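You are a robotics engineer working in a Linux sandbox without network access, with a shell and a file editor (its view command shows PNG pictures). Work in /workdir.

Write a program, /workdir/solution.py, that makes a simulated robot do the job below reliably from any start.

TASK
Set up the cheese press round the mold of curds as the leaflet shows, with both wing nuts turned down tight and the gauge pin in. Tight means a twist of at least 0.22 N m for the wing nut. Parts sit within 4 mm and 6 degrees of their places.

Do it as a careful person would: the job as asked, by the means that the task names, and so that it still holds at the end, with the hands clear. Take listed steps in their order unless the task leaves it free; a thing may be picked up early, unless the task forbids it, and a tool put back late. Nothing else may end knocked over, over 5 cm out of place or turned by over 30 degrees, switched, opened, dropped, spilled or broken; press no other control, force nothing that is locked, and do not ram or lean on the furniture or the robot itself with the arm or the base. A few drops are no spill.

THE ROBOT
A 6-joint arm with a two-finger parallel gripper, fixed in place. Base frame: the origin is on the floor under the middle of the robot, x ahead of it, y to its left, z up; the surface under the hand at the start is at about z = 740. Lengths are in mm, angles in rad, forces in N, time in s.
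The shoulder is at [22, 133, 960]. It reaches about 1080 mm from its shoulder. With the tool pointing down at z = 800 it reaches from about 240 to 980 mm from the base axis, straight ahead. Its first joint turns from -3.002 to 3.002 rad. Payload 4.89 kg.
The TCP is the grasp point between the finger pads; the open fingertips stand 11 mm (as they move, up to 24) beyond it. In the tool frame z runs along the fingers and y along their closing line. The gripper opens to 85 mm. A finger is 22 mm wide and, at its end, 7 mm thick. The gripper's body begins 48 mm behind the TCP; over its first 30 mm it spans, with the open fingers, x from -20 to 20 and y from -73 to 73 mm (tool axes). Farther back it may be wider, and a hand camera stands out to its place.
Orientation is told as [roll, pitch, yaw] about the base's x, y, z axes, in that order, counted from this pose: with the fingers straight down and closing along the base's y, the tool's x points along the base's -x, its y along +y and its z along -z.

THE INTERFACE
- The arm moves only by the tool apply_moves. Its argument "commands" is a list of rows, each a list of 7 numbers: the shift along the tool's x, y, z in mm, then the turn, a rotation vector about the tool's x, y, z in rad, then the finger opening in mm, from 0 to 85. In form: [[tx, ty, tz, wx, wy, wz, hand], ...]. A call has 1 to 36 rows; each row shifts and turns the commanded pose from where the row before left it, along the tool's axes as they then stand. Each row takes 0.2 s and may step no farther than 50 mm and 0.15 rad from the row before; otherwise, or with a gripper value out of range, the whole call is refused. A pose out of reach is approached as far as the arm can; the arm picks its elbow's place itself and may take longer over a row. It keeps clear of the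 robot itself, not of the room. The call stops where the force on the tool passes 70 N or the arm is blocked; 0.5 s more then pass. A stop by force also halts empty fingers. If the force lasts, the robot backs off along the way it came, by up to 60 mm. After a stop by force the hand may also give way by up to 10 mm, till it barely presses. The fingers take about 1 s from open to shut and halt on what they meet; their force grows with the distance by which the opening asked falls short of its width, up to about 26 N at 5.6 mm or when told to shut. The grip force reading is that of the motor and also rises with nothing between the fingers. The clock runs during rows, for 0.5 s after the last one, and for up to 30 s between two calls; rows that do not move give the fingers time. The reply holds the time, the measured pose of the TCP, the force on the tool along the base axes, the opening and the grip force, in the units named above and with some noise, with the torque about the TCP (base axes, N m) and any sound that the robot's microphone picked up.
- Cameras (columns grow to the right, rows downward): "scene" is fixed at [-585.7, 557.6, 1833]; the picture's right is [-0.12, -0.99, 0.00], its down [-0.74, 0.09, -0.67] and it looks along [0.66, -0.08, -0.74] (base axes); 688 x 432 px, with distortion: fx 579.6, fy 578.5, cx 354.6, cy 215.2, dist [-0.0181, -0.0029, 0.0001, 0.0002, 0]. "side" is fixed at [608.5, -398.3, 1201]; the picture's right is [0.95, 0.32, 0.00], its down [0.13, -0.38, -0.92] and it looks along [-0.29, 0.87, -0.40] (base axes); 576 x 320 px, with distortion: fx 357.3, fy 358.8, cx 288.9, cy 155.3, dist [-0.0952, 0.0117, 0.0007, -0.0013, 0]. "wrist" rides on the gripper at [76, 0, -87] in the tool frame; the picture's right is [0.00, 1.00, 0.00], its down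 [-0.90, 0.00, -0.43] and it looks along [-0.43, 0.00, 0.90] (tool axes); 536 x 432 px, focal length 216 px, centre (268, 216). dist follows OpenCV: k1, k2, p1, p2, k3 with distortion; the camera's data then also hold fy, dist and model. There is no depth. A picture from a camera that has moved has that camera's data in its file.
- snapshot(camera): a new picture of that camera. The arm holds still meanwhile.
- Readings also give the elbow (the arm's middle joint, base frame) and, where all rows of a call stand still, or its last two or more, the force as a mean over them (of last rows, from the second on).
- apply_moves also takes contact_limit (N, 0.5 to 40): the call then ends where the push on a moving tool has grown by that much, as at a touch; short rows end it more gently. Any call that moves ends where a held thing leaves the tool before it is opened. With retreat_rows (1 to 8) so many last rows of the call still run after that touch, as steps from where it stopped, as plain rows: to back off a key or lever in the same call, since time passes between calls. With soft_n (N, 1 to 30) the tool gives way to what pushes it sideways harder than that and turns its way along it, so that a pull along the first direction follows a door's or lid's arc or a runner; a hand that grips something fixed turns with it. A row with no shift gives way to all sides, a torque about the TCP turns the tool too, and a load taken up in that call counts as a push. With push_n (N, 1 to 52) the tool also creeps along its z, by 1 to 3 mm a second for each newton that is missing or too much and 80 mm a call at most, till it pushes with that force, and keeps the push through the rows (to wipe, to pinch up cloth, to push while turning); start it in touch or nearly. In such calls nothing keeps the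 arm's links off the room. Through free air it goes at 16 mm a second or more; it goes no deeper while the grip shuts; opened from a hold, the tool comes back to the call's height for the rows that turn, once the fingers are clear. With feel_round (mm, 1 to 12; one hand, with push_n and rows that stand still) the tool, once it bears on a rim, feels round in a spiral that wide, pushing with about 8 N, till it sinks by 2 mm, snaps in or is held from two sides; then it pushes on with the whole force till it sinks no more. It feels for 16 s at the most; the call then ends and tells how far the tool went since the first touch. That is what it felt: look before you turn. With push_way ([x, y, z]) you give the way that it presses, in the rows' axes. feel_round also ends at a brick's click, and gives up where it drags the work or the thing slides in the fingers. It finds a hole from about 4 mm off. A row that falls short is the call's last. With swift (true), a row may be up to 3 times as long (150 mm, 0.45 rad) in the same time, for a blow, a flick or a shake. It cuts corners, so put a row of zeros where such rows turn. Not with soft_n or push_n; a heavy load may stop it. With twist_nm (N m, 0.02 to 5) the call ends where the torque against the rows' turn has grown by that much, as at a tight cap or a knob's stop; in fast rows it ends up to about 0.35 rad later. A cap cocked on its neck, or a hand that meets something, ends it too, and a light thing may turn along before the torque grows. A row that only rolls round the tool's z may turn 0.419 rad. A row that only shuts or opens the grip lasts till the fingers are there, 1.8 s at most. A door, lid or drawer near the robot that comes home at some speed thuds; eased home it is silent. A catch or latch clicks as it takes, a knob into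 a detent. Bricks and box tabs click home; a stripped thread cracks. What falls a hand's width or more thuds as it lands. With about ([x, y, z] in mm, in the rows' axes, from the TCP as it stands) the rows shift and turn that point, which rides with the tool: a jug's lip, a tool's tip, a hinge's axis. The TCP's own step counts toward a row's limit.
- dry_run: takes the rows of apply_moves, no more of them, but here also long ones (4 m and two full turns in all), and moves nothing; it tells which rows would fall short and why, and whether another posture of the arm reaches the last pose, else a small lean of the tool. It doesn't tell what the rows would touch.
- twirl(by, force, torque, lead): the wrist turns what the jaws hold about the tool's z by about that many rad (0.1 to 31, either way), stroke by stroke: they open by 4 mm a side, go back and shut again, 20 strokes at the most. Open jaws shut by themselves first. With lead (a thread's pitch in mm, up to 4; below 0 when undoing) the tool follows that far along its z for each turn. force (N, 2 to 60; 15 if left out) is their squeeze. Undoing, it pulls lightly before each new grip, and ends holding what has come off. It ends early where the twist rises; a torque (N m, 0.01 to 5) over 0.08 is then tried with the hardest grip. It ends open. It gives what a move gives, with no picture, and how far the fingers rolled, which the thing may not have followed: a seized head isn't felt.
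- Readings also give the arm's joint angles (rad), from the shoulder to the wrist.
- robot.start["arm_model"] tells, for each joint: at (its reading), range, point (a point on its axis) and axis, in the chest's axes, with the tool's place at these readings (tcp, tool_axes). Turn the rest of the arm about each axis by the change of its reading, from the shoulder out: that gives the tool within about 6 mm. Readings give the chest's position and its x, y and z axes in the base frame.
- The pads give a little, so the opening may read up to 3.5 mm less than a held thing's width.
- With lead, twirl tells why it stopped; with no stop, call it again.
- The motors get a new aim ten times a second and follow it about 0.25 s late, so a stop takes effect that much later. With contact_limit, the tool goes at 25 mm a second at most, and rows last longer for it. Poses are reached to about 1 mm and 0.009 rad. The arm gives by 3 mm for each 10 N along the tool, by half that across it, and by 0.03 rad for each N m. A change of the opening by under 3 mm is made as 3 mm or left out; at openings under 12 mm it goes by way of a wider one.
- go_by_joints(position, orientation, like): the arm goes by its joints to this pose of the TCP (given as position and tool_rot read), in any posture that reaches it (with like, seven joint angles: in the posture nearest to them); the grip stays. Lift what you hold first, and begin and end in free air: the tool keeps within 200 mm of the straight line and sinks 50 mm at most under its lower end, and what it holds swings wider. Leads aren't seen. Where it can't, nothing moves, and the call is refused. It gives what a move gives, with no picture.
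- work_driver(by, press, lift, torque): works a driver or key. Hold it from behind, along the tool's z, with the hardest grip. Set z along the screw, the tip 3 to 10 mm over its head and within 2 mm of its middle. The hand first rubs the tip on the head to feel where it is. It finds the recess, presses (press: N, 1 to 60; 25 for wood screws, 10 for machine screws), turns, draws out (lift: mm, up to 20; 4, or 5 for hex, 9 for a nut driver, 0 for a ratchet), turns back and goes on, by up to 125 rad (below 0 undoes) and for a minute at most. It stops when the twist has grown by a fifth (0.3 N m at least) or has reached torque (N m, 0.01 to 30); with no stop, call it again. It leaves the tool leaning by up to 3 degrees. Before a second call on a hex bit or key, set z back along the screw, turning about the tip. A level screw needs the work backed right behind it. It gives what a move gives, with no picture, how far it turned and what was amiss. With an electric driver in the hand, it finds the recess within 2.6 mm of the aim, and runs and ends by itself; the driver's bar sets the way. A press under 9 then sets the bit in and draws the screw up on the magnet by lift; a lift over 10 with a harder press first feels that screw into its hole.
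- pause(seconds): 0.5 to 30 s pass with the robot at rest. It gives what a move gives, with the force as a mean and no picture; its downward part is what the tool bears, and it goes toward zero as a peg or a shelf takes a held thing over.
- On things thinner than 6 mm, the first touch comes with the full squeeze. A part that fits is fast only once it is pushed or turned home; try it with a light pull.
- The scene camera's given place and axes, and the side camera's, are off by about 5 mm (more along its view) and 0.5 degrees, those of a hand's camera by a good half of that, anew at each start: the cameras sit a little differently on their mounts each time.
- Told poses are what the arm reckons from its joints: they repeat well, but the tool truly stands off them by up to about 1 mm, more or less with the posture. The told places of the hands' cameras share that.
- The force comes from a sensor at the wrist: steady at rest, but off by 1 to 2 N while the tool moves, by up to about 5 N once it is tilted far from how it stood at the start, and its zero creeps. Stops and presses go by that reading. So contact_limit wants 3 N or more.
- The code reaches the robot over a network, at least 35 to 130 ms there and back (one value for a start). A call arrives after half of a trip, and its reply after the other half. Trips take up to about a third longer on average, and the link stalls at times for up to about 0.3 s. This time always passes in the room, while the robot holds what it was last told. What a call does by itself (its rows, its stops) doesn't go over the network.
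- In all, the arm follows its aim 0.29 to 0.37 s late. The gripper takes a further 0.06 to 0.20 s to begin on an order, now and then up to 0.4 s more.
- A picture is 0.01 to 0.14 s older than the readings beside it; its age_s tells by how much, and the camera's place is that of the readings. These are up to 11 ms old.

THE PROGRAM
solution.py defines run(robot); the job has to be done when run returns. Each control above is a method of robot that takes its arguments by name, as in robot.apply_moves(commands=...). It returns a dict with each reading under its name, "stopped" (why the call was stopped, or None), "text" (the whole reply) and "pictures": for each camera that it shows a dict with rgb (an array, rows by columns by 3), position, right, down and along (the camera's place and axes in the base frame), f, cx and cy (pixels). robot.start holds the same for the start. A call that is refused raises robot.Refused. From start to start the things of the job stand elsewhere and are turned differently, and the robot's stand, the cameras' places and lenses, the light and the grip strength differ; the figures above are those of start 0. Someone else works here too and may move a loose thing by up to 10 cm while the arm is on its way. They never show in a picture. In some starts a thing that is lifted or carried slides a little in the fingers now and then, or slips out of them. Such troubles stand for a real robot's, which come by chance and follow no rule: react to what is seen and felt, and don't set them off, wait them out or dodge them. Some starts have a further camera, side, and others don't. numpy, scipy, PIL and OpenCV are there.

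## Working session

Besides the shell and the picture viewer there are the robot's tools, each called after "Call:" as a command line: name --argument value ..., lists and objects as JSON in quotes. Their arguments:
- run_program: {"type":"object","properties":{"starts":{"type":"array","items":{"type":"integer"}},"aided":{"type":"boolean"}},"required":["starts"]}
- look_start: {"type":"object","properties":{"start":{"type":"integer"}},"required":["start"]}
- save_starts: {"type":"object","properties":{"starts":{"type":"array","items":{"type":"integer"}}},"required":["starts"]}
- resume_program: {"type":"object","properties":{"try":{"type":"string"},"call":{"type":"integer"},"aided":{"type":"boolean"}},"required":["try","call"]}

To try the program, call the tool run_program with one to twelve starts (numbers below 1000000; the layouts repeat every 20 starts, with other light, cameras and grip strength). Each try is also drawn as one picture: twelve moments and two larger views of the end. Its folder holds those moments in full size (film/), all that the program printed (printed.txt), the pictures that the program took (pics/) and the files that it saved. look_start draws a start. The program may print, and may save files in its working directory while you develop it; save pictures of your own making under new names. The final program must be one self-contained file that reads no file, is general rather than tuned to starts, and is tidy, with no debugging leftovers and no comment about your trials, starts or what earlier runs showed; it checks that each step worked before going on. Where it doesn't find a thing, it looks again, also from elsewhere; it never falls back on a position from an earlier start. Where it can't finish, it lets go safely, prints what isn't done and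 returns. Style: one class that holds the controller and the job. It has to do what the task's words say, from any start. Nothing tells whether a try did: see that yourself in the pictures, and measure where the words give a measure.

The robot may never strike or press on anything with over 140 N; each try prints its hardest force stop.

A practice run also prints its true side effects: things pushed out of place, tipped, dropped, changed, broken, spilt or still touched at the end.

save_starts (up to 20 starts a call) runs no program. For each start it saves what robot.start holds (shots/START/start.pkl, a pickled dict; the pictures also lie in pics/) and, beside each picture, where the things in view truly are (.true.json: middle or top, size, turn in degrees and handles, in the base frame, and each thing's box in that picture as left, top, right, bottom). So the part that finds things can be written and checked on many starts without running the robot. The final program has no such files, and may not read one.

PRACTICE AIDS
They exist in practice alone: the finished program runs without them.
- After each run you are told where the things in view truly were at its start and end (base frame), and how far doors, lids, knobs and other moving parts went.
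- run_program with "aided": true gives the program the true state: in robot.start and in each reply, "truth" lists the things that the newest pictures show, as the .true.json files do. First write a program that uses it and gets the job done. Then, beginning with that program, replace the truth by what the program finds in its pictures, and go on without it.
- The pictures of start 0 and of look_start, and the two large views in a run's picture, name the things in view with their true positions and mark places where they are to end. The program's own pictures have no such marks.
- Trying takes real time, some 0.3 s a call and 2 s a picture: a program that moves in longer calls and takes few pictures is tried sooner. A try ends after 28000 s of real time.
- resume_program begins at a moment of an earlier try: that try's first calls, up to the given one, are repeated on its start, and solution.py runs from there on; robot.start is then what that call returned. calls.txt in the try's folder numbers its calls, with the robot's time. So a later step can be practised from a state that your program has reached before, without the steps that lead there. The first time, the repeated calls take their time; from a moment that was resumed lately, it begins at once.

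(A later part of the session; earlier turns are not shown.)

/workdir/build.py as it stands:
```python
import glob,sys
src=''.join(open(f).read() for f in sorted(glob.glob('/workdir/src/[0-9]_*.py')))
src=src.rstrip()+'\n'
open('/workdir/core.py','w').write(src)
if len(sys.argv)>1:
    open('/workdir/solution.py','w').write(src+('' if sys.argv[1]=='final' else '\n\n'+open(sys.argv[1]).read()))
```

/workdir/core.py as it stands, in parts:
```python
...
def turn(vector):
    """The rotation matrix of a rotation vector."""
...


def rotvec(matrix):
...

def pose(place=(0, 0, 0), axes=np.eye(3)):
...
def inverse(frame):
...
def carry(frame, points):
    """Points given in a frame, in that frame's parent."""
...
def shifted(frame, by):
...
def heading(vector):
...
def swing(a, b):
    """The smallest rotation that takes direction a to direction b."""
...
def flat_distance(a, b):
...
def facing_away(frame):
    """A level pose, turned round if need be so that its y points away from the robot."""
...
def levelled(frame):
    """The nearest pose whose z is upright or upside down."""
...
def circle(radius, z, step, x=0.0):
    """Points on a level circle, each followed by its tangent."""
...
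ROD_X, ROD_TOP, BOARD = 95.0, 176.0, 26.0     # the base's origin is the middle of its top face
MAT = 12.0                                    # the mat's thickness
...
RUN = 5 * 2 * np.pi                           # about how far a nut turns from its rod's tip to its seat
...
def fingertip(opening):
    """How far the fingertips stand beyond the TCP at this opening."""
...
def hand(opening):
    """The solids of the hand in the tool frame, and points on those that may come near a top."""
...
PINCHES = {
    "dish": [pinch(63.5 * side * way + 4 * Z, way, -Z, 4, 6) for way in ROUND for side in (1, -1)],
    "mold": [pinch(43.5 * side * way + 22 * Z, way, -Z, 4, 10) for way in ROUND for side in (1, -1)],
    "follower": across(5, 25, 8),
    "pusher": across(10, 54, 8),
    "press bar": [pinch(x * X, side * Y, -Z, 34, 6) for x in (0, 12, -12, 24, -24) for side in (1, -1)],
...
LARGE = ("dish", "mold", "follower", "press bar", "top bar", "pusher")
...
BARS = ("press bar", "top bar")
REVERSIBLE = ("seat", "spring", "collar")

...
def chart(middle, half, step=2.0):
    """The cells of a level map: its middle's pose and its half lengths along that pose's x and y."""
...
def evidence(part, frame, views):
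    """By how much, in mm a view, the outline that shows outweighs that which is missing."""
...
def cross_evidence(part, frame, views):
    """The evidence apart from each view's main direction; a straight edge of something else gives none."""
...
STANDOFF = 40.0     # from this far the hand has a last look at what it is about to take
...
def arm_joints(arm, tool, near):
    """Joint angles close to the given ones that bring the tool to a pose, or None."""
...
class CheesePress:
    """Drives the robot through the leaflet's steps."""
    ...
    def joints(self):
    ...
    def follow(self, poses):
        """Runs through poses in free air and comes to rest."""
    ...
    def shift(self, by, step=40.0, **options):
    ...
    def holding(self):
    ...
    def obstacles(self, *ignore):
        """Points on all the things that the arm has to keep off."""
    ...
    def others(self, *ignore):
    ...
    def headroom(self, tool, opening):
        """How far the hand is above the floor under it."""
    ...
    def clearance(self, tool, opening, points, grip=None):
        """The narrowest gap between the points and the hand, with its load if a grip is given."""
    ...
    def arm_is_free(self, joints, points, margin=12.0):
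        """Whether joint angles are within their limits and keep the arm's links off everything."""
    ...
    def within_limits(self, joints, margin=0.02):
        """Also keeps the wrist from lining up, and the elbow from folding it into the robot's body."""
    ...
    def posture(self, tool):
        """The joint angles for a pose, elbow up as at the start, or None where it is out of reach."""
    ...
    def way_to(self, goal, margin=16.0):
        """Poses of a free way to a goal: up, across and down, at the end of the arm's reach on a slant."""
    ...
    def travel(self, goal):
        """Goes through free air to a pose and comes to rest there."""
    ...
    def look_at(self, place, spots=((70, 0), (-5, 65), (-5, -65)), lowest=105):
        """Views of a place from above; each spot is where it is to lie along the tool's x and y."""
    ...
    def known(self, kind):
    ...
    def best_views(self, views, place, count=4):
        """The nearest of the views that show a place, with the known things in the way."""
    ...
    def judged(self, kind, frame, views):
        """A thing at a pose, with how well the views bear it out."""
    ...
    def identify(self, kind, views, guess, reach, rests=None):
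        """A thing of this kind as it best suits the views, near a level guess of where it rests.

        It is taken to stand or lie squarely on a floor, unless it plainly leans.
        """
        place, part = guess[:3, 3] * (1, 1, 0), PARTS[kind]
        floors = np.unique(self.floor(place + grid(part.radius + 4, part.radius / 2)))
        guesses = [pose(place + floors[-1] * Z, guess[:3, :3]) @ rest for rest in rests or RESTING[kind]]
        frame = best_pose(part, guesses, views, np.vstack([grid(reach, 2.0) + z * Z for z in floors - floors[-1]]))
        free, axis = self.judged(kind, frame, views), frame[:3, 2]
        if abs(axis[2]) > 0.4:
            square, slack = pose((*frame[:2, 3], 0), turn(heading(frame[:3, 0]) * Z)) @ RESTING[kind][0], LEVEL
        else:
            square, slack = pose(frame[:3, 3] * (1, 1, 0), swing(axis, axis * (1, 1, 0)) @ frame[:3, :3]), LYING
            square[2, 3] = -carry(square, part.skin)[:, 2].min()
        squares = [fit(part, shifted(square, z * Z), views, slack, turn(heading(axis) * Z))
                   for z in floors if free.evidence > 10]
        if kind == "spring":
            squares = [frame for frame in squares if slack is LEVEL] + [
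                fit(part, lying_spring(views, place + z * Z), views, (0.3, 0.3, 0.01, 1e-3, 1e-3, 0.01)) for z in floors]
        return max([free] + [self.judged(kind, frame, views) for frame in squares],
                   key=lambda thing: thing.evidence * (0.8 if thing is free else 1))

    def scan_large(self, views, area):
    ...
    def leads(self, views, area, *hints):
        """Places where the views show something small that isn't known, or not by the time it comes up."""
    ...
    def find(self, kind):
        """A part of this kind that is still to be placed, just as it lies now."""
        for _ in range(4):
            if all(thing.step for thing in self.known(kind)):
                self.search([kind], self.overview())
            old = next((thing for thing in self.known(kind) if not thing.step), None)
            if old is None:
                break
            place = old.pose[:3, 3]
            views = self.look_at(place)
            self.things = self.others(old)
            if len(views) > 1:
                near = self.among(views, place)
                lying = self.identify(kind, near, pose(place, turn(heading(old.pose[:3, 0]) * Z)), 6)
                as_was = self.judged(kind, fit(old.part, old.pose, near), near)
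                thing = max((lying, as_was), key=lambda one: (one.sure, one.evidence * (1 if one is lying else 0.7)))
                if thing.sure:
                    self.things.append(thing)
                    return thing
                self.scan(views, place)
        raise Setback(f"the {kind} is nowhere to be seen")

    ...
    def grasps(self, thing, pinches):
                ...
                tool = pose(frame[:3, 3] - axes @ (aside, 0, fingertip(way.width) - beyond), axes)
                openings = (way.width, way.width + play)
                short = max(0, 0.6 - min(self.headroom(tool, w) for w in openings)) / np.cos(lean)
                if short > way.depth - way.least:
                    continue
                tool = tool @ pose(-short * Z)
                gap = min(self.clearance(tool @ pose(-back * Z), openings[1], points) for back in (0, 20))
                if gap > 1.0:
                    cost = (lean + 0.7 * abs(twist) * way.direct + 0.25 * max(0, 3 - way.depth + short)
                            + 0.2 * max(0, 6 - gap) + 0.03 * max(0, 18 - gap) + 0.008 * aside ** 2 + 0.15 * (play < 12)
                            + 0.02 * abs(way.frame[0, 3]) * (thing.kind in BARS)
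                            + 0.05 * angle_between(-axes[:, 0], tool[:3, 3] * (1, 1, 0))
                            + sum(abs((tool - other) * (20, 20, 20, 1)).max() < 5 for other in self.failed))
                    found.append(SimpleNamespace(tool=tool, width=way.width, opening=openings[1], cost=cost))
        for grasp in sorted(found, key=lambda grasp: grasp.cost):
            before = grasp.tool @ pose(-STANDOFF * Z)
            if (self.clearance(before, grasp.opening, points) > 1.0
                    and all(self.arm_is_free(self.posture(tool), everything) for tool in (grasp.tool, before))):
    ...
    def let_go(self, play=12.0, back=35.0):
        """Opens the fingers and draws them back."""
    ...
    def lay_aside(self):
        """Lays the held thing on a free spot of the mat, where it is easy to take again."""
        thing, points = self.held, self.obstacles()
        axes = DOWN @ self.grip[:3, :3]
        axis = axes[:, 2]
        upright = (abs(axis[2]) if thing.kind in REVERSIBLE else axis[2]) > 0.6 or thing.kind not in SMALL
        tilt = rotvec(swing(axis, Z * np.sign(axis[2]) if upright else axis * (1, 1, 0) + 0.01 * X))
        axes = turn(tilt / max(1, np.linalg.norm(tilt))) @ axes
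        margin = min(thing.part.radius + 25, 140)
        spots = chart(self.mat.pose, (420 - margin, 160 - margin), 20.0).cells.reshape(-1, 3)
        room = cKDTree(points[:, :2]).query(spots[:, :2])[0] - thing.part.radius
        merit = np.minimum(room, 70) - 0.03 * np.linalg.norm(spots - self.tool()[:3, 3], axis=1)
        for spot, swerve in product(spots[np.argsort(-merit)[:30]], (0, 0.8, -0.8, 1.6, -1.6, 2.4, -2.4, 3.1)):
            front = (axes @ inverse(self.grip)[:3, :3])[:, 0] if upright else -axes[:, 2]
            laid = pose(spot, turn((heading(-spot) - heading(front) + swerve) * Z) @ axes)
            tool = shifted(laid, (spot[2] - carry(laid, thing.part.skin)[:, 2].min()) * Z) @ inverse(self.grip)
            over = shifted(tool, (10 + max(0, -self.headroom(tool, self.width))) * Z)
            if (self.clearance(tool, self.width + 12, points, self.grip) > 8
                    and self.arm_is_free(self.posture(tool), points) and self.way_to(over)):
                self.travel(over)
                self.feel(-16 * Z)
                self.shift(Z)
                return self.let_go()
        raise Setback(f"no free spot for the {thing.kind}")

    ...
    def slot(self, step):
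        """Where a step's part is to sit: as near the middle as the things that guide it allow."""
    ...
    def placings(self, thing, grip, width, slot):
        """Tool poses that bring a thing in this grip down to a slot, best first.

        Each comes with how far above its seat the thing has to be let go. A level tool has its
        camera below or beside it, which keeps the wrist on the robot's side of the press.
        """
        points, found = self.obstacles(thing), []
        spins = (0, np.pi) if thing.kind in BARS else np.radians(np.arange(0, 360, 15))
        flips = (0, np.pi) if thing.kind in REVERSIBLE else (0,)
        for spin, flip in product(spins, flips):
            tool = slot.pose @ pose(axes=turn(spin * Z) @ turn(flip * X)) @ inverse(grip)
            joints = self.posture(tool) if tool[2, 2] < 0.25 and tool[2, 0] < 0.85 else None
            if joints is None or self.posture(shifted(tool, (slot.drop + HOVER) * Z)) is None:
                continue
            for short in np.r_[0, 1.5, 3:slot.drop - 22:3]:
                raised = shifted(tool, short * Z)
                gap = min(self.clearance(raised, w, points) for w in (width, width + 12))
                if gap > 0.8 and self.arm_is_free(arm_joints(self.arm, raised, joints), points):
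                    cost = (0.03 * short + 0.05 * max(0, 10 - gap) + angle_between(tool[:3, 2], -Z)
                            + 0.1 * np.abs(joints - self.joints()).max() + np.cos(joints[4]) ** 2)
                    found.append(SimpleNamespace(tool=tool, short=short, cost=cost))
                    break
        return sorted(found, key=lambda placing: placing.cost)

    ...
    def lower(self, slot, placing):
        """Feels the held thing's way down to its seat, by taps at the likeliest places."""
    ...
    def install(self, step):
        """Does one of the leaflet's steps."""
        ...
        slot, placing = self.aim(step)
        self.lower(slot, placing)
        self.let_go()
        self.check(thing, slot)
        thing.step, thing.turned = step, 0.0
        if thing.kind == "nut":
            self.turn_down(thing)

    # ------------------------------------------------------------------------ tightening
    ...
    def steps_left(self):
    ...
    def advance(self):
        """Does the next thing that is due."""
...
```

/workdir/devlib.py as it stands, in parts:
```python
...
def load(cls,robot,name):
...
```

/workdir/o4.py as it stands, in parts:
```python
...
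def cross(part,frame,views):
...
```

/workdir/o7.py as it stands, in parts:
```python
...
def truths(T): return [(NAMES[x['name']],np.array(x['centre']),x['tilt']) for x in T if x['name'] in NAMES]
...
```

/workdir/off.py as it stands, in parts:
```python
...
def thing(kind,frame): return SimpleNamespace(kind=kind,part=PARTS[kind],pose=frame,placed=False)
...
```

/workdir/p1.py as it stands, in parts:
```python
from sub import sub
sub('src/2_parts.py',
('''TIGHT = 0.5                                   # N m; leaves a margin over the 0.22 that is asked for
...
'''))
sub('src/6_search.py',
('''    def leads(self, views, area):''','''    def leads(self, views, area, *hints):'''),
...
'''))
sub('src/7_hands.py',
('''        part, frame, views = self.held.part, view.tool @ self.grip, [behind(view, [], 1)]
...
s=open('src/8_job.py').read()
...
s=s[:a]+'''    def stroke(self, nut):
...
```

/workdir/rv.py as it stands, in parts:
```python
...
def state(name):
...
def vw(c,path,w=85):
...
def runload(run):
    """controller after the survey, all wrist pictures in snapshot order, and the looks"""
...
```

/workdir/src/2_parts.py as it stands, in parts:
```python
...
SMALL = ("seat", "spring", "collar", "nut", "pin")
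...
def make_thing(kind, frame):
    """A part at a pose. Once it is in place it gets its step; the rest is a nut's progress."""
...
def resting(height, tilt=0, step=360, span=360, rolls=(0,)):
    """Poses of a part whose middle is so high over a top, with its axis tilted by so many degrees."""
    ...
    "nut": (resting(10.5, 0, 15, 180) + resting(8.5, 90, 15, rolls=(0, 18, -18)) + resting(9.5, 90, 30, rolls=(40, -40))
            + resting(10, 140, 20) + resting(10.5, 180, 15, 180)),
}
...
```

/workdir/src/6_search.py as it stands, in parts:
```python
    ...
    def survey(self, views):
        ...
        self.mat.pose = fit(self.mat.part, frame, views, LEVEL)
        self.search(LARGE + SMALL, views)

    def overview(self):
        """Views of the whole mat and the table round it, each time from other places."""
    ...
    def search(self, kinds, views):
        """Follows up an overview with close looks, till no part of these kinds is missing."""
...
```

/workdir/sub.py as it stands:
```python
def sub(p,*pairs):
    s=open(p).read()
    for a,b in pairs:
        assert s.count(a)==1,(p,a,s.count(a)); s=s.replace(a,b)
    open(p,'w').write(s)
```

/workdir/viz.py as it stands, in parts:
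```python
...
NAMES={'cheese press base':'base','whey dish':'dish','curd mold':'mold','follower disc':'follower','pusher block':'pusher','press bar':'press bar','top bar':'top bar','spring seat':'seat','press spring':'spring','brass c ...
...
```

View /workdir/pics/m1.png

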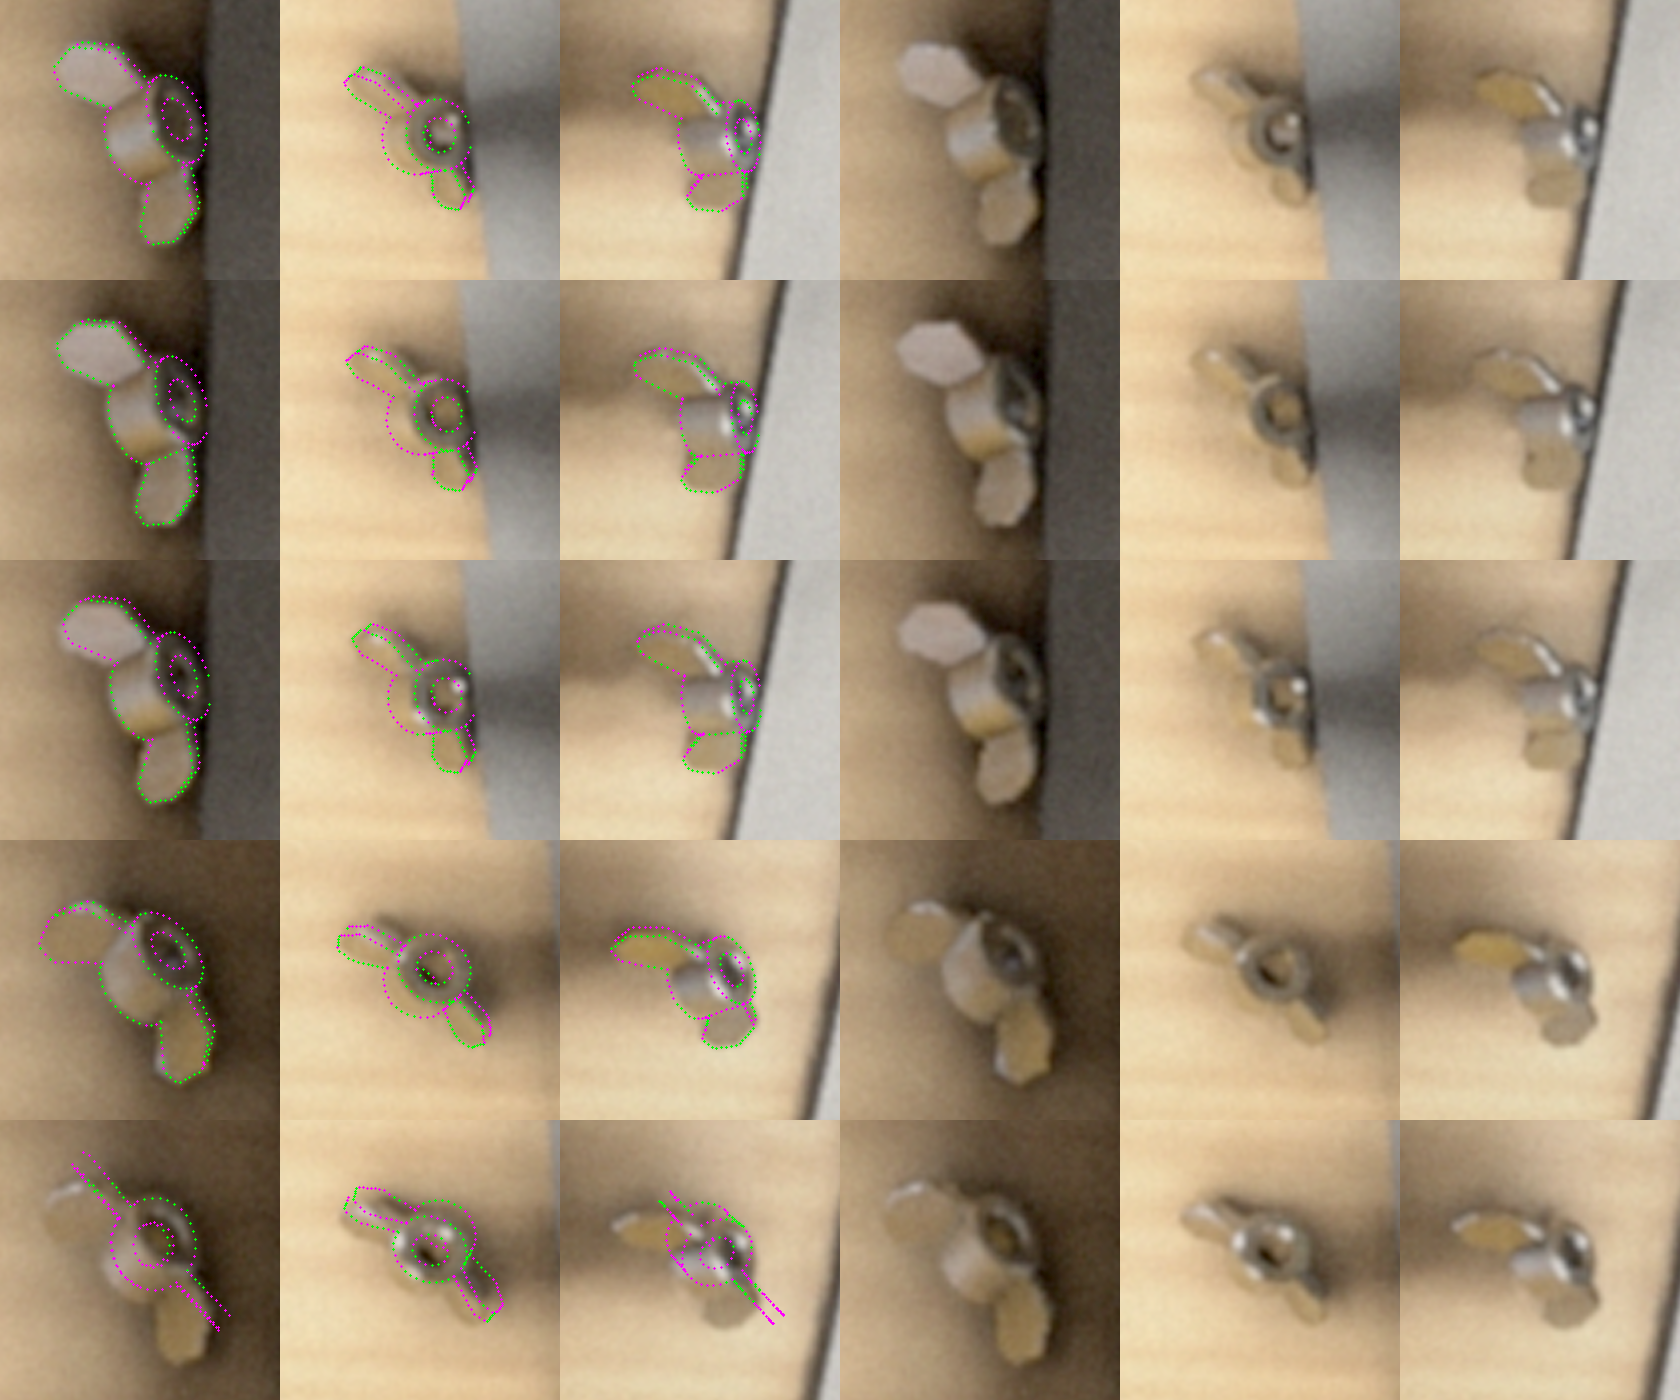

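```bash
cd /workdir; python3 - <<'E'
from sub import sub
sub('src/2_parts.py',("            + resting(10, 140, 20) + resting(10.5, 180, 15, 180)),","            + resting(8, 128, 15) + resting(10.5, 180, 15, 180)),"))
E
python3 build.py; python3 o23.py 030_start47 nut 523 608 630 684 781
cat > o24.py <<'E'
from o7 import *
R=[]
for run in sys.argv[2:]:
    c,files,looks=runload(run); t0=time.time(); seen=[]
    for l in looks:
        if l['by'] not in('search','find') or len(l['shots'])<2: continue
        if sum(flat_distance(l['place'],p)<8 for p in seen)>=2: continue
        seen.append(l['place'])
        T=truths(l['truth']) if l['truth'] else truths(json.load(open('shots/%d/all.json'%(int(run.split('start')[1])%20))))
        c.things=[make_thing(k,p) for k,p in l['things']]; c.base=c.things[0]
        c.things=[t for t in c.things if t.kind not in SMALL[:4] or t.pose[2,3]>c.table+100]
        vs=[vw(c,files[i]) for i in l['shots']]
        for lead in islice(c.leads(vs,chart(pose(l['place'],c.mat.pose[:3,:3]),(135,135),3.0),l['place']),9):
            nr=c.best_views(vs,lead)
            if len(nr)<2: continue
            for k in SMALL[:4]:
                b=c.identify(k,nr,pose(lead),8)
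                if b.evidence<12: continue
                S=[t for t in T if t[0] in SMALL[:4]]; t=min(S,key=lambda t:np.linalg.norm(t[1]-b.pose[:3,3]))
                R.append(dict(run=run,n=l['n'],kind=k,ev=b.evidence,x=cross_evidence(b.part,b.pose,nr),seen=b.seen,per=[evidence(b.part,b.pose,[v]) for v in nr],tk=t[0],tt=t[2],d=np.linalg.norm(t[1]-b.pose[:3,3]),pose=b.pose,lead=lead,local=carry(inverse(c.base.pose),b.pose[:3,3])))
    print(run,len(R),'%.0f'%(time.time()-t0),flush=True)
pickle.dump(R,open(sys.argv[1],'wb'))
E
(timeout 560 python3 o24.py /tmp/a.pkl 030_start47 030_start34 029_start23 029_start66 027_start26 026_start27 > /tmp/a.txt 2>&1 &) ; timeout 560 python3 o24.py /tmp/b.pkl 030_start48 030_start58 029_start77 029_start42 028_start46 027_start37 026_start20 026_start21; cat /tmp/a.txt
```

```text
523 (array([731., 146., 748.]), 126) 3 ev 31 x 13 seen 0.42 False [-0.4  0.1 -0.3] [ 0.8  -0.26 -0.54] [39, 27, 26] 0.5s
608 (array([731., 146., 748.]), 126) 3 ev 30 x 16 seen 0.42 False [-0.5  0.3  0.1] [ 0.79 -0.28 -0.55] [47, 17, 27] 0.5s
630 (array([731., 146., 748.]), 126) 3 ev 33 x 21 seen 0.43 False [-0.2  0.3 -0.2] [ 0.81 -0.27 -0.52] [56, 23, 19] 0.5s
684 (array([747., 134., 748.]), 126) 3 ev 31 x 12 seen 0.42 False [ 0.9  0.3 -0.2] [ 0.84  0.01 -0.55] [38, 21, 34] 0.4s
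781 (array([747., 134., 748.]), 126) 3 ev 30 x 8 seen 0.42 False [ 0.8  0.6 -0.4] [ 0.83 -0.04 -0.56] [33, 30, 26] 0.4s
030_start48 122 167
030_start58 238 150
030_start47 199 387
030_start34 329 152
```

```bash
cd /workdir; sed -i "s/^    print(run,len(R).*/    print(run,len(R),'%.0f'%(time.time()-t0),flush=True); pickle.dump(R,open(sys.argv[1],'wb'))/" o24.py; mkdir -p /tmp/w && cp core.py /tmp/w/; export OMP_NUM_THREADS=1 OPENBLAS_NUM_THREADS=1
(nohup python3 o24.py /tmp/a.pkl 030_start47 030_start34 029_start23 029_start66 027_start26 026_start27 > /tmp/a.txt 2>&1 &) ; (nohup python3 o24.py /tmp/b.pkl 030_start48 030_start58 029_start77 029_start42 028_start46 027_start37 026_start20 026_start21 > /tmp/b.txt 2>&1 &); sleep 8
python3 - <<'E'
from sub import sub
sub('src/2_parts.py',('''REVERSIBLE = ("seat", "spring", "collar")''','''RINGS = ("seat", "collar")
REVERSIBLE = RINGS + ("spring",)'''))
sub('src/7_hands.py',
('''                    cost = (lean + 0.7 * abs(twist) * way.direct + 0.25 * max(0, 3 - way.depth + short)
''','''                    cost = (lean + (0.7 * abs(twist) if way.direct else 0.5) + 0.25 * max(0, 3 - way.depth + short)
'''),
('''        upright = (abs(axis[2]) if thing.kind in REVERSIBLE else axis[2]) > 0.6 or thing.kind not in SMALL
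        tilt = rotvec(swing(axis, Z * np.sign(axis[2]) if upright else axis * (1, 1, 0) + 0.01 * X))
''','''        if thing.kind in REVERSIBLE and axis[2] < 0.3 * axis[0]:
            axis = -axis
        upright = axis[2] > 0.6 or thing.kind not in SMALL or thing.kind in RINGS and abs(axis[1]) < 0.5
        tilt = rotvec(swing(axis, Z if upright else axis * (1, 1, 0) + 0.01 * X))
'''),
('''        flips = (0, np.pi) if thing.kind in REVERSIBLE else (0,)
''','''        flips = (0, np.pi) if thing.kind in REVERSIBLE else (0,)
        most = max(2, slot.drop - (5 if thing.kind in RINGS else 22))
        shorts = [short for short in (0, 1.5, 3, 6, 9, 10.5, 15, 18, 24, 30, 36) if short < most]
'''),
("            for short in np.r_[0, 1.5, 3:slot.drop - 22:3]:","            for short in shorts:"),
('''        self.lower(slot, placing)
        self.let_go()
''','''        try:
            self.lower(slot, placing)
        except Setback:
            if self.holding():      # what slips out just here may well have fallen into its place
                raise
        self.let_go()
'''))
sub('src/6_search.py',
('''        return max([free] + [self.judged(kind, frame, views) for frame in squares],
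                   key=lambda thing: thing.evidence * (0.8 if thing is free else 1))
''','''        best = max([free] + [self.judged(kind, frame, views) for frame in squares],
                   key=lambda thing: thing.evidence * (0.8 if thing is free else 1))
        best.sure &= all(flat_distance(carry(self.base.pose, x * X), best.pose[:3, 3]) > 10 for x in (-ROD_X, ROD_X))
        return best
'''),
('''            old = next((thing for thing in self.known(kind) if not thing.step), None)
''','''            old = max((thing for thing in self.known(kind) if not thing.step), default=None,
                      key=lambda thing: thing.pose[:3, 3] @ self.base.pose[:3, 0])
'''))
E
cat sub.py; cat build.py; sed -n 1,12p <(python3 -c "
import json
for x in json.load(open('/workdir/shots/5/all.json')): print(x)") | cut -c1-300
```

```text
def sub(p,*pairs):
    s=open(p).read()
    for a,b in pairs:
        assert s.count(a)==1,(p,a,s.count(a)); s=s.replace(a,b)
    open(p,'w').write(s)
import glob,sys
src=''.join(open(f).read() for f in sorted(glob.glob('/workdir/src/[0-9]_*.py')))
src=src.rstrip()+'\n'
open('/workdir/core.py','w').write(src)
if len(sys.argv)>1:
    open('/workdir/solution.py','w').write(src+('' if sys.argv[1]=='final' else '\n\n'+open(sys.argv[1]).read()))
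{'name': 'cheese press base', 'centre': [431.0, 672.0, 853.0], 'size': [260.0, 150.0, 202.0], 'yaw': -45.0, 'tilt': 0, 'foot_top_z': [752.0, 954.0], 'box': [334, 111, 449, 254]}
{'name': 'whey dish', 'centre': [301.0, 866.0, 763.0], 'size': [130.0, 130.0, 22.0], 'yaw': -45.0, 'tilt': 0, 'foot_top_z': [752.0, 774.0], 'box': [329, 137, 380, 170]}
{'name': 'curd mold', 'centre': [159.0, 909.0, 784.0], 'size': [90.0, 90.0, 65.0], 'yaw': -45.0, 'tilt': 0, 'foot_top_z': [752.0, 817.0], 'box': [290, 112, 324, 149]}
{'name': 'follower disc', 'centre': [127.0, 668.0, 762.0], 'size': [82.0, 82.0, 29.0], 'yaw': 46.0, 'tilt': 12, 'foot_top_z': [740.0, 785.0], 'box': [246, 177, 280, 202]}
{'name': 'pusher block', 'centre': [58.0, 850.0, 771.0], 'size': [54.0, 54.0, 38.0], 'yaw': 25.0, 'tilt': 0, 'foot_top_z': [752.0, 790.0], 'box': [253, 129, 275, 152]}
{'name': 'press bar', 'centre': [325.0, 566.0, 760.0], 'size': [230.0, 34.0, 16.0], 'yaw': -45.0, 'tilt': 0, 'foot_top_z': [752.0, 768.0], 'box': [298, 195, 363, 268]}
{'name': 'top bar', 'centre': [762.0, 481.0, 758.0], 'size': [230.0, 28.0, 12.0], 'yaw': -129.0, 'tilt': 0, 'foot_top_z': [752.0, 764.0], 'box': [494, 269, 588, 339]}
{'name': 'spring seat', 'centre': [509.0, 260.0, 744.0], 'size': [26.0, 26.0, 8.0], 'yaw': 132.0, 'tilt': 0, 'foot_top_z': [740.0, 748.0], 'box': [373, 368, 389, 385]}
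{'name': 'press spring', 'centre': [648.0, 572.0, 768.0], 'size': [18.0, 18.0, 32.0], 'yaw': 84.0, 'tilt': 0, 'foot_top_z': [752.0, 784.0], 'box': [479, 244, 490, 261]}
{'name': 'brass collar', 'centre': [506.0, 337.0, 756.0], 'size': [22.0, 22.0, 8.0], 'yaw': 158.0, 'tilt': 0, 'foot_top_z': [752.0, 760.0], 'box': [383, 327, 396, 341]}
{'name': 'spring seat', 'centre': [509.0, 448.0, 756.0], 'size': [26.0, 26.0, 8.0], 'yaw': -39.0, 'tilt': 0, 'foot_top_z': [752.0, 760.0], 'box': [396, 281, 411, 294]}
{'name': 'press spring', 'centre': [462.0, 306.0, 756.0], 'size': [18.0, 18.0, 32.0], 'yaw': -52.0, 'tilt': 0, 'foot_top_z': [740.0, 772.0], 'box': [355, 332, 365, 351]}
```

```bash
cd /workdir; python3 - <<'E'
from sub import sub
sub('src/6_search.py',
('''            old = max((thing for thing in self.known(kind) if not thing.step), default=None,
                      key=lambda thing: thing.pose[:3, 3] @ self.base.pose[:3, 0])
''','''            old = next((thing for thing in self.known(kind) if not thing.step), None)
'''),
('''        self.search(LARGE + SMALL, views)
''','''        self.search(LARGE + SMALL, views)
        self.things.sort(key=lambda thing: -thing.pose[:3, 3] @ frame[:3, 0])     # of two alike, each to its nearer rod
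'''))
E
python3 -c "
import json
print([x['name'] for x in json.load(open('/workdir/shots/5/all.json'))])
for n in range(20):
    T=json.load(open('/workdir/shots/%d/all.json'%n))
    print(n,[(x['name'].split()[-1],x['tilt']) for x in T if x['tilt']>3])
"; python3 - <<'E'
import sys; sys.path.insert(0,'/workdir')
import os; os.chdir('/workdir')
from rv import *
for n in ['030_47_65','030_58_53','029_23_']:
    f=sorted(glob.glob('ck/%s*'%n))[0]; c=state(os.path.basename(f)[:-4])
    print(n,carry(inverse(c.base.pose),c.mat.pose[:3,3]),np.degrees(heading(c.mat.pose[:3,0])-heading(c.base.pose[:3,0])),[(t.kind,carry(inverse(c.base.pose),t.pose[:3,3])) for t in c.things if t.kind in('pin','stand')])
E
```

```text
['cheese press base', 'whey dish', 'curd mold', 'follower disc', 'pusher block', 'press bar', 'top bar', 'spring seat', 'press spring', 'brass collar', 'spring seat', 'press spring', 'brass collar', 'gauge pin', 'wing nut', 'wing nut']
0 [('spring', 90), ('nut', 82), ('nut', 90)]
1 [('disc', 14), ('block', 24), ('seat', 52), ('nut', 90), ('nut', 89)]
2 [('nut', 90), ('nut', 90)]
3 [('disc', 14), ('nut', 90), ('nut', 90)]
4 [('block', 26), ('nut', 90), ('nut', 90)]
5 [('disc', 12), ('nut', 90), ('nut', 90)]
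6 [('spring', 90), ('collar', 52), ('nut', 90), ('nut', 90)]
7 [('nut', 89), ('nut', 139)]
8 [('block', 23), ('seat', 50), ('spring', 90), ('nut', 90), ('nut', 90)]
9 [('disc', 16), ('nut', 90), ('nut', 90)]
10 [('block', 16), ('nut', 90), ('nut', 90)]
11 [('block', 18), ('nut', 90), ('nut', 90)]
12 [('disc', 12), ('block', 20), ('nut', 90), ('nut', 90)]
13 [('block', 21), ('nut', 90), ('nut', 90)]
14 [('disc', 13), ('nut', 90), ('nut', 90)]
15 [('disc', 14), ('nut', 90), ('nut', 90)]
16 [('block', 22), ('nut', 90), ('nut', 90)]
17 [('block', 19), ('spring', 90), ('seat', 90), ('nut', 143)]
18 [('collar', 90), ('seat', 44), ('nut', 90), ('nut', 83)]
19 [('disc', 14), ('block', 20), ('nut', 90), ('nut', 90)]
030_47_65 [ -0.04 -35.49 -26.01] -0.09202804213133021 [('pin', array([ 374.53, -135.55,   46.99])), ('stand', array([ 374.53, -135.55,  -19.01]))]
030_58_53 [ -0.77 -35.29 -26.01] 0.058801675313779826 [('pin', array([ 374.31, -134.59,   46.99])), ('stand', array([ 374.31, -134.59,  -19.01]))]
029_23_ [ -0.68 -35.35 -26.01] 0.06518756462317737 [('pin', array([ 373.88, -134.72,   46.99])), ('stand', array([ 373.88, -134.72,  -19.01]))]
```

```bash
cd /workdir; python3 build.py; cat > o25.py <<'E'
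"""kinematic dry run of the whole job on a layout's true places"""
from rv import *
import sys,time
class Dry(CheesePress):
    def send(s,poses,rest=0,**o):
        j=s.joints()
        for p in poses:
            j=arm_joints(s.arm,p,j)
            if j is None: return 'out of reach'
            if not s.within_limits(j,0.0): s.notes.append('LIMIT')
        if poses:
            s._t=poses[-1]; J=np.zeros(7); J[s.turning]=j; s.reading=dict(s.reading,**{'joint angles':J}); s.rows+=len(poses)
        s.reading=dict(s.reading,grip_width=s.width if s.held else s.opening)
    def tool(s): return s._t if hasattr(s,'_t') else CheesePress.tool(s)
    def view(s,p=None): return None
    def find(s,kind):
        t=next(t for t in s.known(kind) if not t.step); n=len(s.look_at(t.pose[:3,3]))
        if n<3: s.notes.append('looks%d'%n)
        s.things=s.others(t)+[t]; return t
    def pick(s,t,g):
        s.opening=g.opening; s.travel(g.tool@pose(-STANDOFF*Z)); s.follow([g.tool])
        s.held,s.grip,s.width=t,inverse(g.tool)@t.pose,g.width; s.follow([shifted(g.tool,30*Z)])
        if g.cost>0.6: s.notes.append('cost%.1f/w%.0f'%(g.cost,g.width))
    def lay_aside(s): s.notes.append('ASIDE'); CheesePress.lay_aside(s)
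    def push_clear(s,t): r=CheesePress.push_clear(s,t); s.notes.append('PUSH%d'%r); return r
    def feel(s,by,*a):
        if s.held and by[2]<-15: by=by*10/16
        s.shift(by); return False
    def study_grip(s,v): return s.grip,False
    def shows_press(s,v): return True
    def study_slot(s,*a): pass
    def lower(s,slot,p):
        s.follow([shifted(p.tool,p.short*Z)]); s.slot_=slot
        if p.short>3 or p.tool[2,2]>-0.95: s.notes.append('short%.0f/z%.1f'%(p.short,p.tool[2,2]))
    def check(s,t,slot):
        n=len(s.look_at(slot.pose[:3,3],((0,55),(0,-55)))); t.pose=levelled(pose(slot.pose[:3,3],t.pose[:3,:3]))
        if n<2: s.notes.append('checks%d'%n)
    def stroke(s,nut): nut.turned+=np.pi; nut.tight=nut.turned>RUN; s.reading['grip_width']=99
    def roll(s,*a,**k): pass
def setup(n,flip=0):
    st=pickle.load(open('shots/%d/start.pkl'%n,'rb')); T=json.load(open('shots/%d/all.json'%n))
    c=Dry(SimpleNamespace(start=st,Refused=KeyError)); c.rows=0
    b=T[0]; c.base=make_thing('base',facing_away(pose(np.array(b['centre'])-75*Z,turn(np.radians(b['yaw'])*Z))))
    c.mat=make_thing('mat',c.base.pose@pose((0,-35.3,-26)))
    c.things=[c.base,make_thing("leaflet", c.mat.pose @ pose((-110, 195, -MAT), turn(-0.52 * X)))]
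    for x in T[1:]:
        k=NAMES[x['name']]; p=np.array(x['centre']); A=turn(np.radians(x['yaw'])*Z)
        if k=='pin': p=p+33.2*Z; c.things.append(make_thing('stand',pose(p-66*Z)))
        if k in LARGE and x['tilt']>3:
            l=carry(inverse(c.mat.pose),p); out=c.mat.pose[:3,:3]@(np.sign(l[0])*X if abs(l[0])-420>abs(l[1])-160 else np.sign(l[1])*Y)
            A=turn(np.radians(x['tilt'])*np.cross(Z,out))@A
        elif x['tilt']>3: A=A@turn(np.radians(x['tilt'])*X*(1-2*flip))
        c.things.append(make_thing(k,pose(p,A)))
    c.things.sort(key=lambda t:-t.pose[:3,3]@c.base.pose[:3,0])
    return c
if __name__=='__main__':
  for n in map(int,sys.argv[1:]):
    c=setup(n); out=[]; t0=time.time(); bad=0
    while c.steps_left() and bad<2:
        c.notes=[]; k=c.steps_left()[0].kind
        try: c.advance()
        except Setback as e: c.notes.append('SETBACK %s'%e); bad+=1; c.held=c.grip=None
        if c.notes: out.append('%s: %s'%(k,' '.join(c.notes)))
    print(n,'%.0fs'%(time.time()-t0),c.rows,' | '.join(out),flush=True)
E
timeout 550 python3 o25.py 5 10 11 12 13 15 16 19; cat /tmp/a.txt /tmp/b.txt
```

```text
5 35s 1253 collar: cost1.0/w22 | nut: cost1.2/w42 short0/z-0.0 | nut: cost1.7/w42 short0/z0.0
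10 40s 1399 press bar: cost0.8/w34 | nut: cost0.9/w15 ASIDE cost1.2/w42 short0/z-0.0 | nut: cost1.1/w42 short0/z-0.0
11 40s 1254 collar: cost0.8/w22 | nut: cost1.2/w42 short0/z-0.0 | nut: cost1.2/w42 short0/z0.0
12 12s 288 pusher: PUSH0 SETBACK no grip on the pusher would do | pusher: PUSH0 SETBACK no grip on the pusher would do
13 4s 64 dish: SETBACK no free way for the arm | dish: SETBACK no free way for the arm
15 35s 1287 nut: cost1.6/w42 short0/z-0.0 | nut: cost1.5/w15 ASIDE cost1.1/w42 short0/z-0.0
16 41s 1350 press bar: cost0.7/w34 | nut: cost2.7/w42 short0/z0.0 | nut: cost1.2/w15 ASIDE cost1.1/w42 short0/z-0.0
19 6s 191 follower: PUSH0 SETBACK no grip on the follower would do | follower: PUSH0 SETBACK no grip on the follower would do
030_start48 122 251
```

```bash
cd /workdir; cat > o26.py <<'E'
from o25 import *
import traceback
def top(c,name,tools=()):
    im=np.full((620,1200,3),255,np.uint8); I=inverse(c.mat.pose)
    def px(p): q=carry(I,p); return (q[...,:2]*(1,-1)+(600,260)).round().astype(int)
    for t in c.things+[c.mat]:
        col=(0,0,0) if t.kind in('mat','base','leaflet') else (200,0,0)
        for q in px(carry(t.pose,t.part.edges[:,:3])): cv2.circle(im,tuple(map(int,q)),1,col,-1)
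        cv2.putText(im,t.kind,tuple(map(int,px(t.pose[:3,3]))),0,0.4,(0,0,255),1)
    for tool,w in tools:
        for q in px(carry(tool,hand(w).skin[hand(w).skin[:,2]>-50])): cv2.circle(im,tuple(map(int,q)),0,(0,160,0),-1)
    cv2.putText(im,'robot',tuple(map(int,np.clip(px(np.array([22,133,0.])),0,(1150,610)))),0,0.6,(0,0,255),1)
    cv2.putText(im,name,(10,20),0,0.7,(0,0,255),1)
    return im
if __name__=='__main__':
  ims=[]
  for n in map(int,sys.argv[1:]):
    c=setup(n); c.notes=[]
    try:
        while c.steps_left(): c.advance()
    except Setback as e: print(n,''.join(traceback.format_tb(e.__traceback__)[-4:-1]),c.tool()[:3,3],c.joints())
    ims.append(top(c,str(n)))
  cv2.imwrite('pics/m1.png',np.vstack(ims))
E
python3 o26.py 12 13 19
```

```text
12   File "/workdir/o26.py", line 20, in <module>
    while c.steps_left(): c.advance()
                          ~~~~~~~~~^^
  File "/workdir/core.py", line 1630, in advance
    self.install(step)
    ~~~~~~~~~~~~^^^^^^
  File "/workdir/core.py", line 1533, in install
    self.take(step)
    ~~~~~~~~~^^^^^^
 [ 43.81 894.56 872.  ] [ 1.44  1.18  0.41  1.59  1.57 -0.05]
13   File "/workdir/core.py", line 1630, in advance
    self.install(step)
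    ~~~~~~~~~~~~^^^^^^
  File "/workdir/core.py", line 1535, in install
    slot, placing = self.aim(step)
                    ~~~~~~~~^^^^^^
  File "/workdir/core.py", line 1445, in aim
    self.travel(shifted(hover, lift * Z))
    ~~~~~~~~~~~^^^^^^^^^^^^^^^^^^^^^^^^^^
 [390.99 799.25 815.82] [ 1.02  1.09  0.74  1.83  1.57 -0.02]
19   File "/workdir/o26.py", line 20, in <module>
    while c.steps_left(): c.advance()
                          ~~~~~~~~~^^
  File "/workdir/core.py", line 1630, in advance
    self.install(step)
    ~~~~~~~~~~~~^^^^^^
  File "/workdir/core.py", line 1533, in install
    self.take(step)
    ~~~~~~~~~^^^^^^
 [150.5  440.43 869.  ] [1.07 0.11 2.23 2.34 1.57 0.28]
```

View /workdir/pics/m1.png

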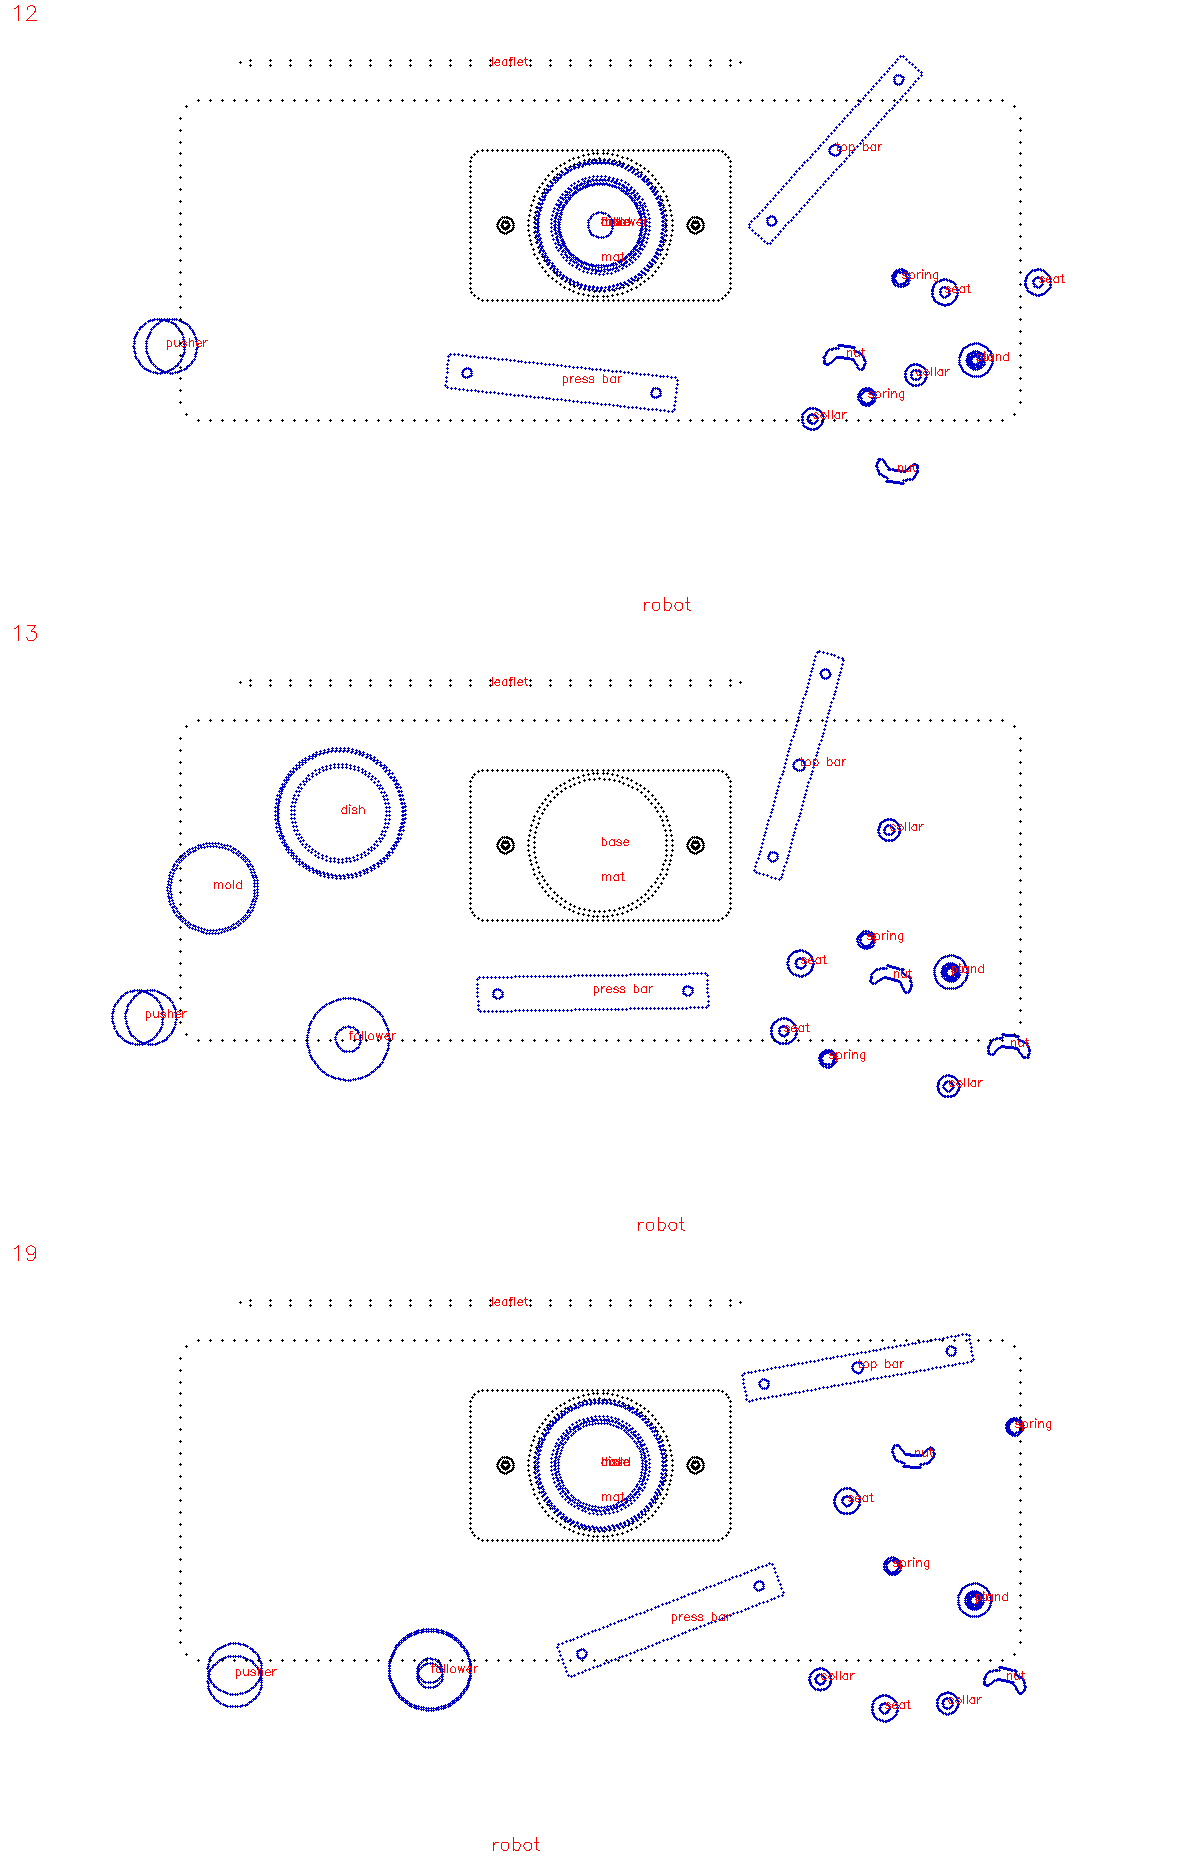

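```bash
cd /workdir; cat > o27.py <<'E'
from o25 import *
for n,k in((12,'pusher'),(19,'follower')):
    c=setup(n); c.notes=[]
    try:
        while c.steps_left(): c.advance()
    except Setback as e: pass
    t=c.known(k)[0]; print(n,t.pose[:3,3],t.pose[:3,2],'shoulder',carry(c.arm.chest,c.arm.points[1]),carry(c.arm.chest,c.arm.points[0]))
    for way in PINCHES[k][::4]:
        f=t.pose@way.frame; tool=f@pose(-(fingertip(way.width)-way.depth)*Z)
        out=[]
        for T in (tool,tool@pose(-40*Z)):
            j=arm_joints(c.arm,T,c.joints()); out.append((None if j is None else j.round(2),c.posture(T) is not None,j is not None and c.arm_is_free(j,c.obstacles(t))))
        print('  ',out,round(c.headroom(tool,way.width),1))
c=setup(13); c.notes=[]
tr=c.travel
def travel(g):
    if c.held and c.way_to(g) is None:
        print('goal',g[:3,3],c.posture(g),c.joints(),c.tool()[:3,3])
        for z in range(0,320,40):
            t=shifted(c.tool(),z*Z); j=arm_joints(c.arm,t,c.joints()); print(z,j,c.clearance(t,4,c.obstacles(),c.grip),j is not None and c.arm_is_free(j,c.obstacles(),6))
    tr(g)
c.travel=travel
try: c.advance()
except Setback: pass
E
python3 o27.py; cat /tmp/a.txt /tmp/b.txt
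```

```text
12 [109. 894. 767.] [-0.24  0.24  0.94] shoulder [ 41.7 136.7 959.9] [ 59.9  -0.1 959.9]
   [(None, False, False), (None, False, False)] 19.2
   [(None, False, False), (None, False, False)] 16.9
   [(None, False, False), (None, False, False)] 21.1
   [(None, False, False), (None, False, False)] 19.2
   [(None, False, False), (None, False, False)] 16.9
   [(None, False, False), (None, False, False)] 21.1
19 [200. 398. 764.] [-0.17 -0.17  0.97] shoulder [-40.82  94.19 959.8 ] [ 60.     0.01 959.8 ]
   [(array([0.93, 0.28, 2.54, 3.06, 1.61, 3.16]), False, False), (array([0.94, 0.12, 2.54, 2.9 , 1.61, 3.17]), False, False)] 11.7
   [(array([0.93, 0.28, 2.54, 3.06, 1.61, 2.12]), False, True), (array([0.94, 0.12, 2.54, 2.9 , 1.61, 2.12]), False, True)] 11.9
   [(array([0.93, 0.28, 2.54, 3.06, 1.61, 1.07]), False, True), (array([0.94, 0.12, 2.54, 2.9 , 1.61, 1.07]), False, True)] 11.9
   [(array([0.93, 0.29, 2.54, 3.06, 1.61, 0.02]), False, True), (array([0.94, 0.12, 2.54, 2.9 , 1.61, 0.03]), False, True)] 11.7
   [(array([ 0.93,  0.28,  2.54,  3.06,  1.61, -1.03]), False, True), (array([ 0.94,  0.12,  2.54,  2.9 ,  1.61, -1.02]), False, True)] 11.9
   [(array([ 0.93,  0.28,  2.54,  3.06,  1.61, -2.07]), False, True), (array([ 0.94,  0.12,  2.54,  2.9 ,  1.61, -2.07]), False, True)] 11.9
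goal [ 487.78  555.54 1002.82] [0.72 0.51 1.29 1.79 1.57 0.76] [ 1.02  1.09  0.74  1.83  1.57 -0.02] [390.99 799.25 815.82]
0 [ 1.02  1.09  0.74  1.83  1.57 -0.02] 38.15869417779838 True
40 [ 1.02  1.05  0.7   1.76  1.57 -0.02] 38.15869417779838 True
80 [ 1.02  1.03  0.64  1.67  1.57 -0.02] 45.5 True
120 [ 1.02  1.02  0.56  1.58  1.57 -0.02] 54.924593394499354 True
160 [ 1.02  1.03  0.44  1.47  1.57 -0.02] 55.924593394498295 True
200 [ 1.02  1.08  0.23  1.32  1.57 -0.02] 60.0 True
240 None 60.0 False
280 None 60.0 False
030_start48 122 251
```

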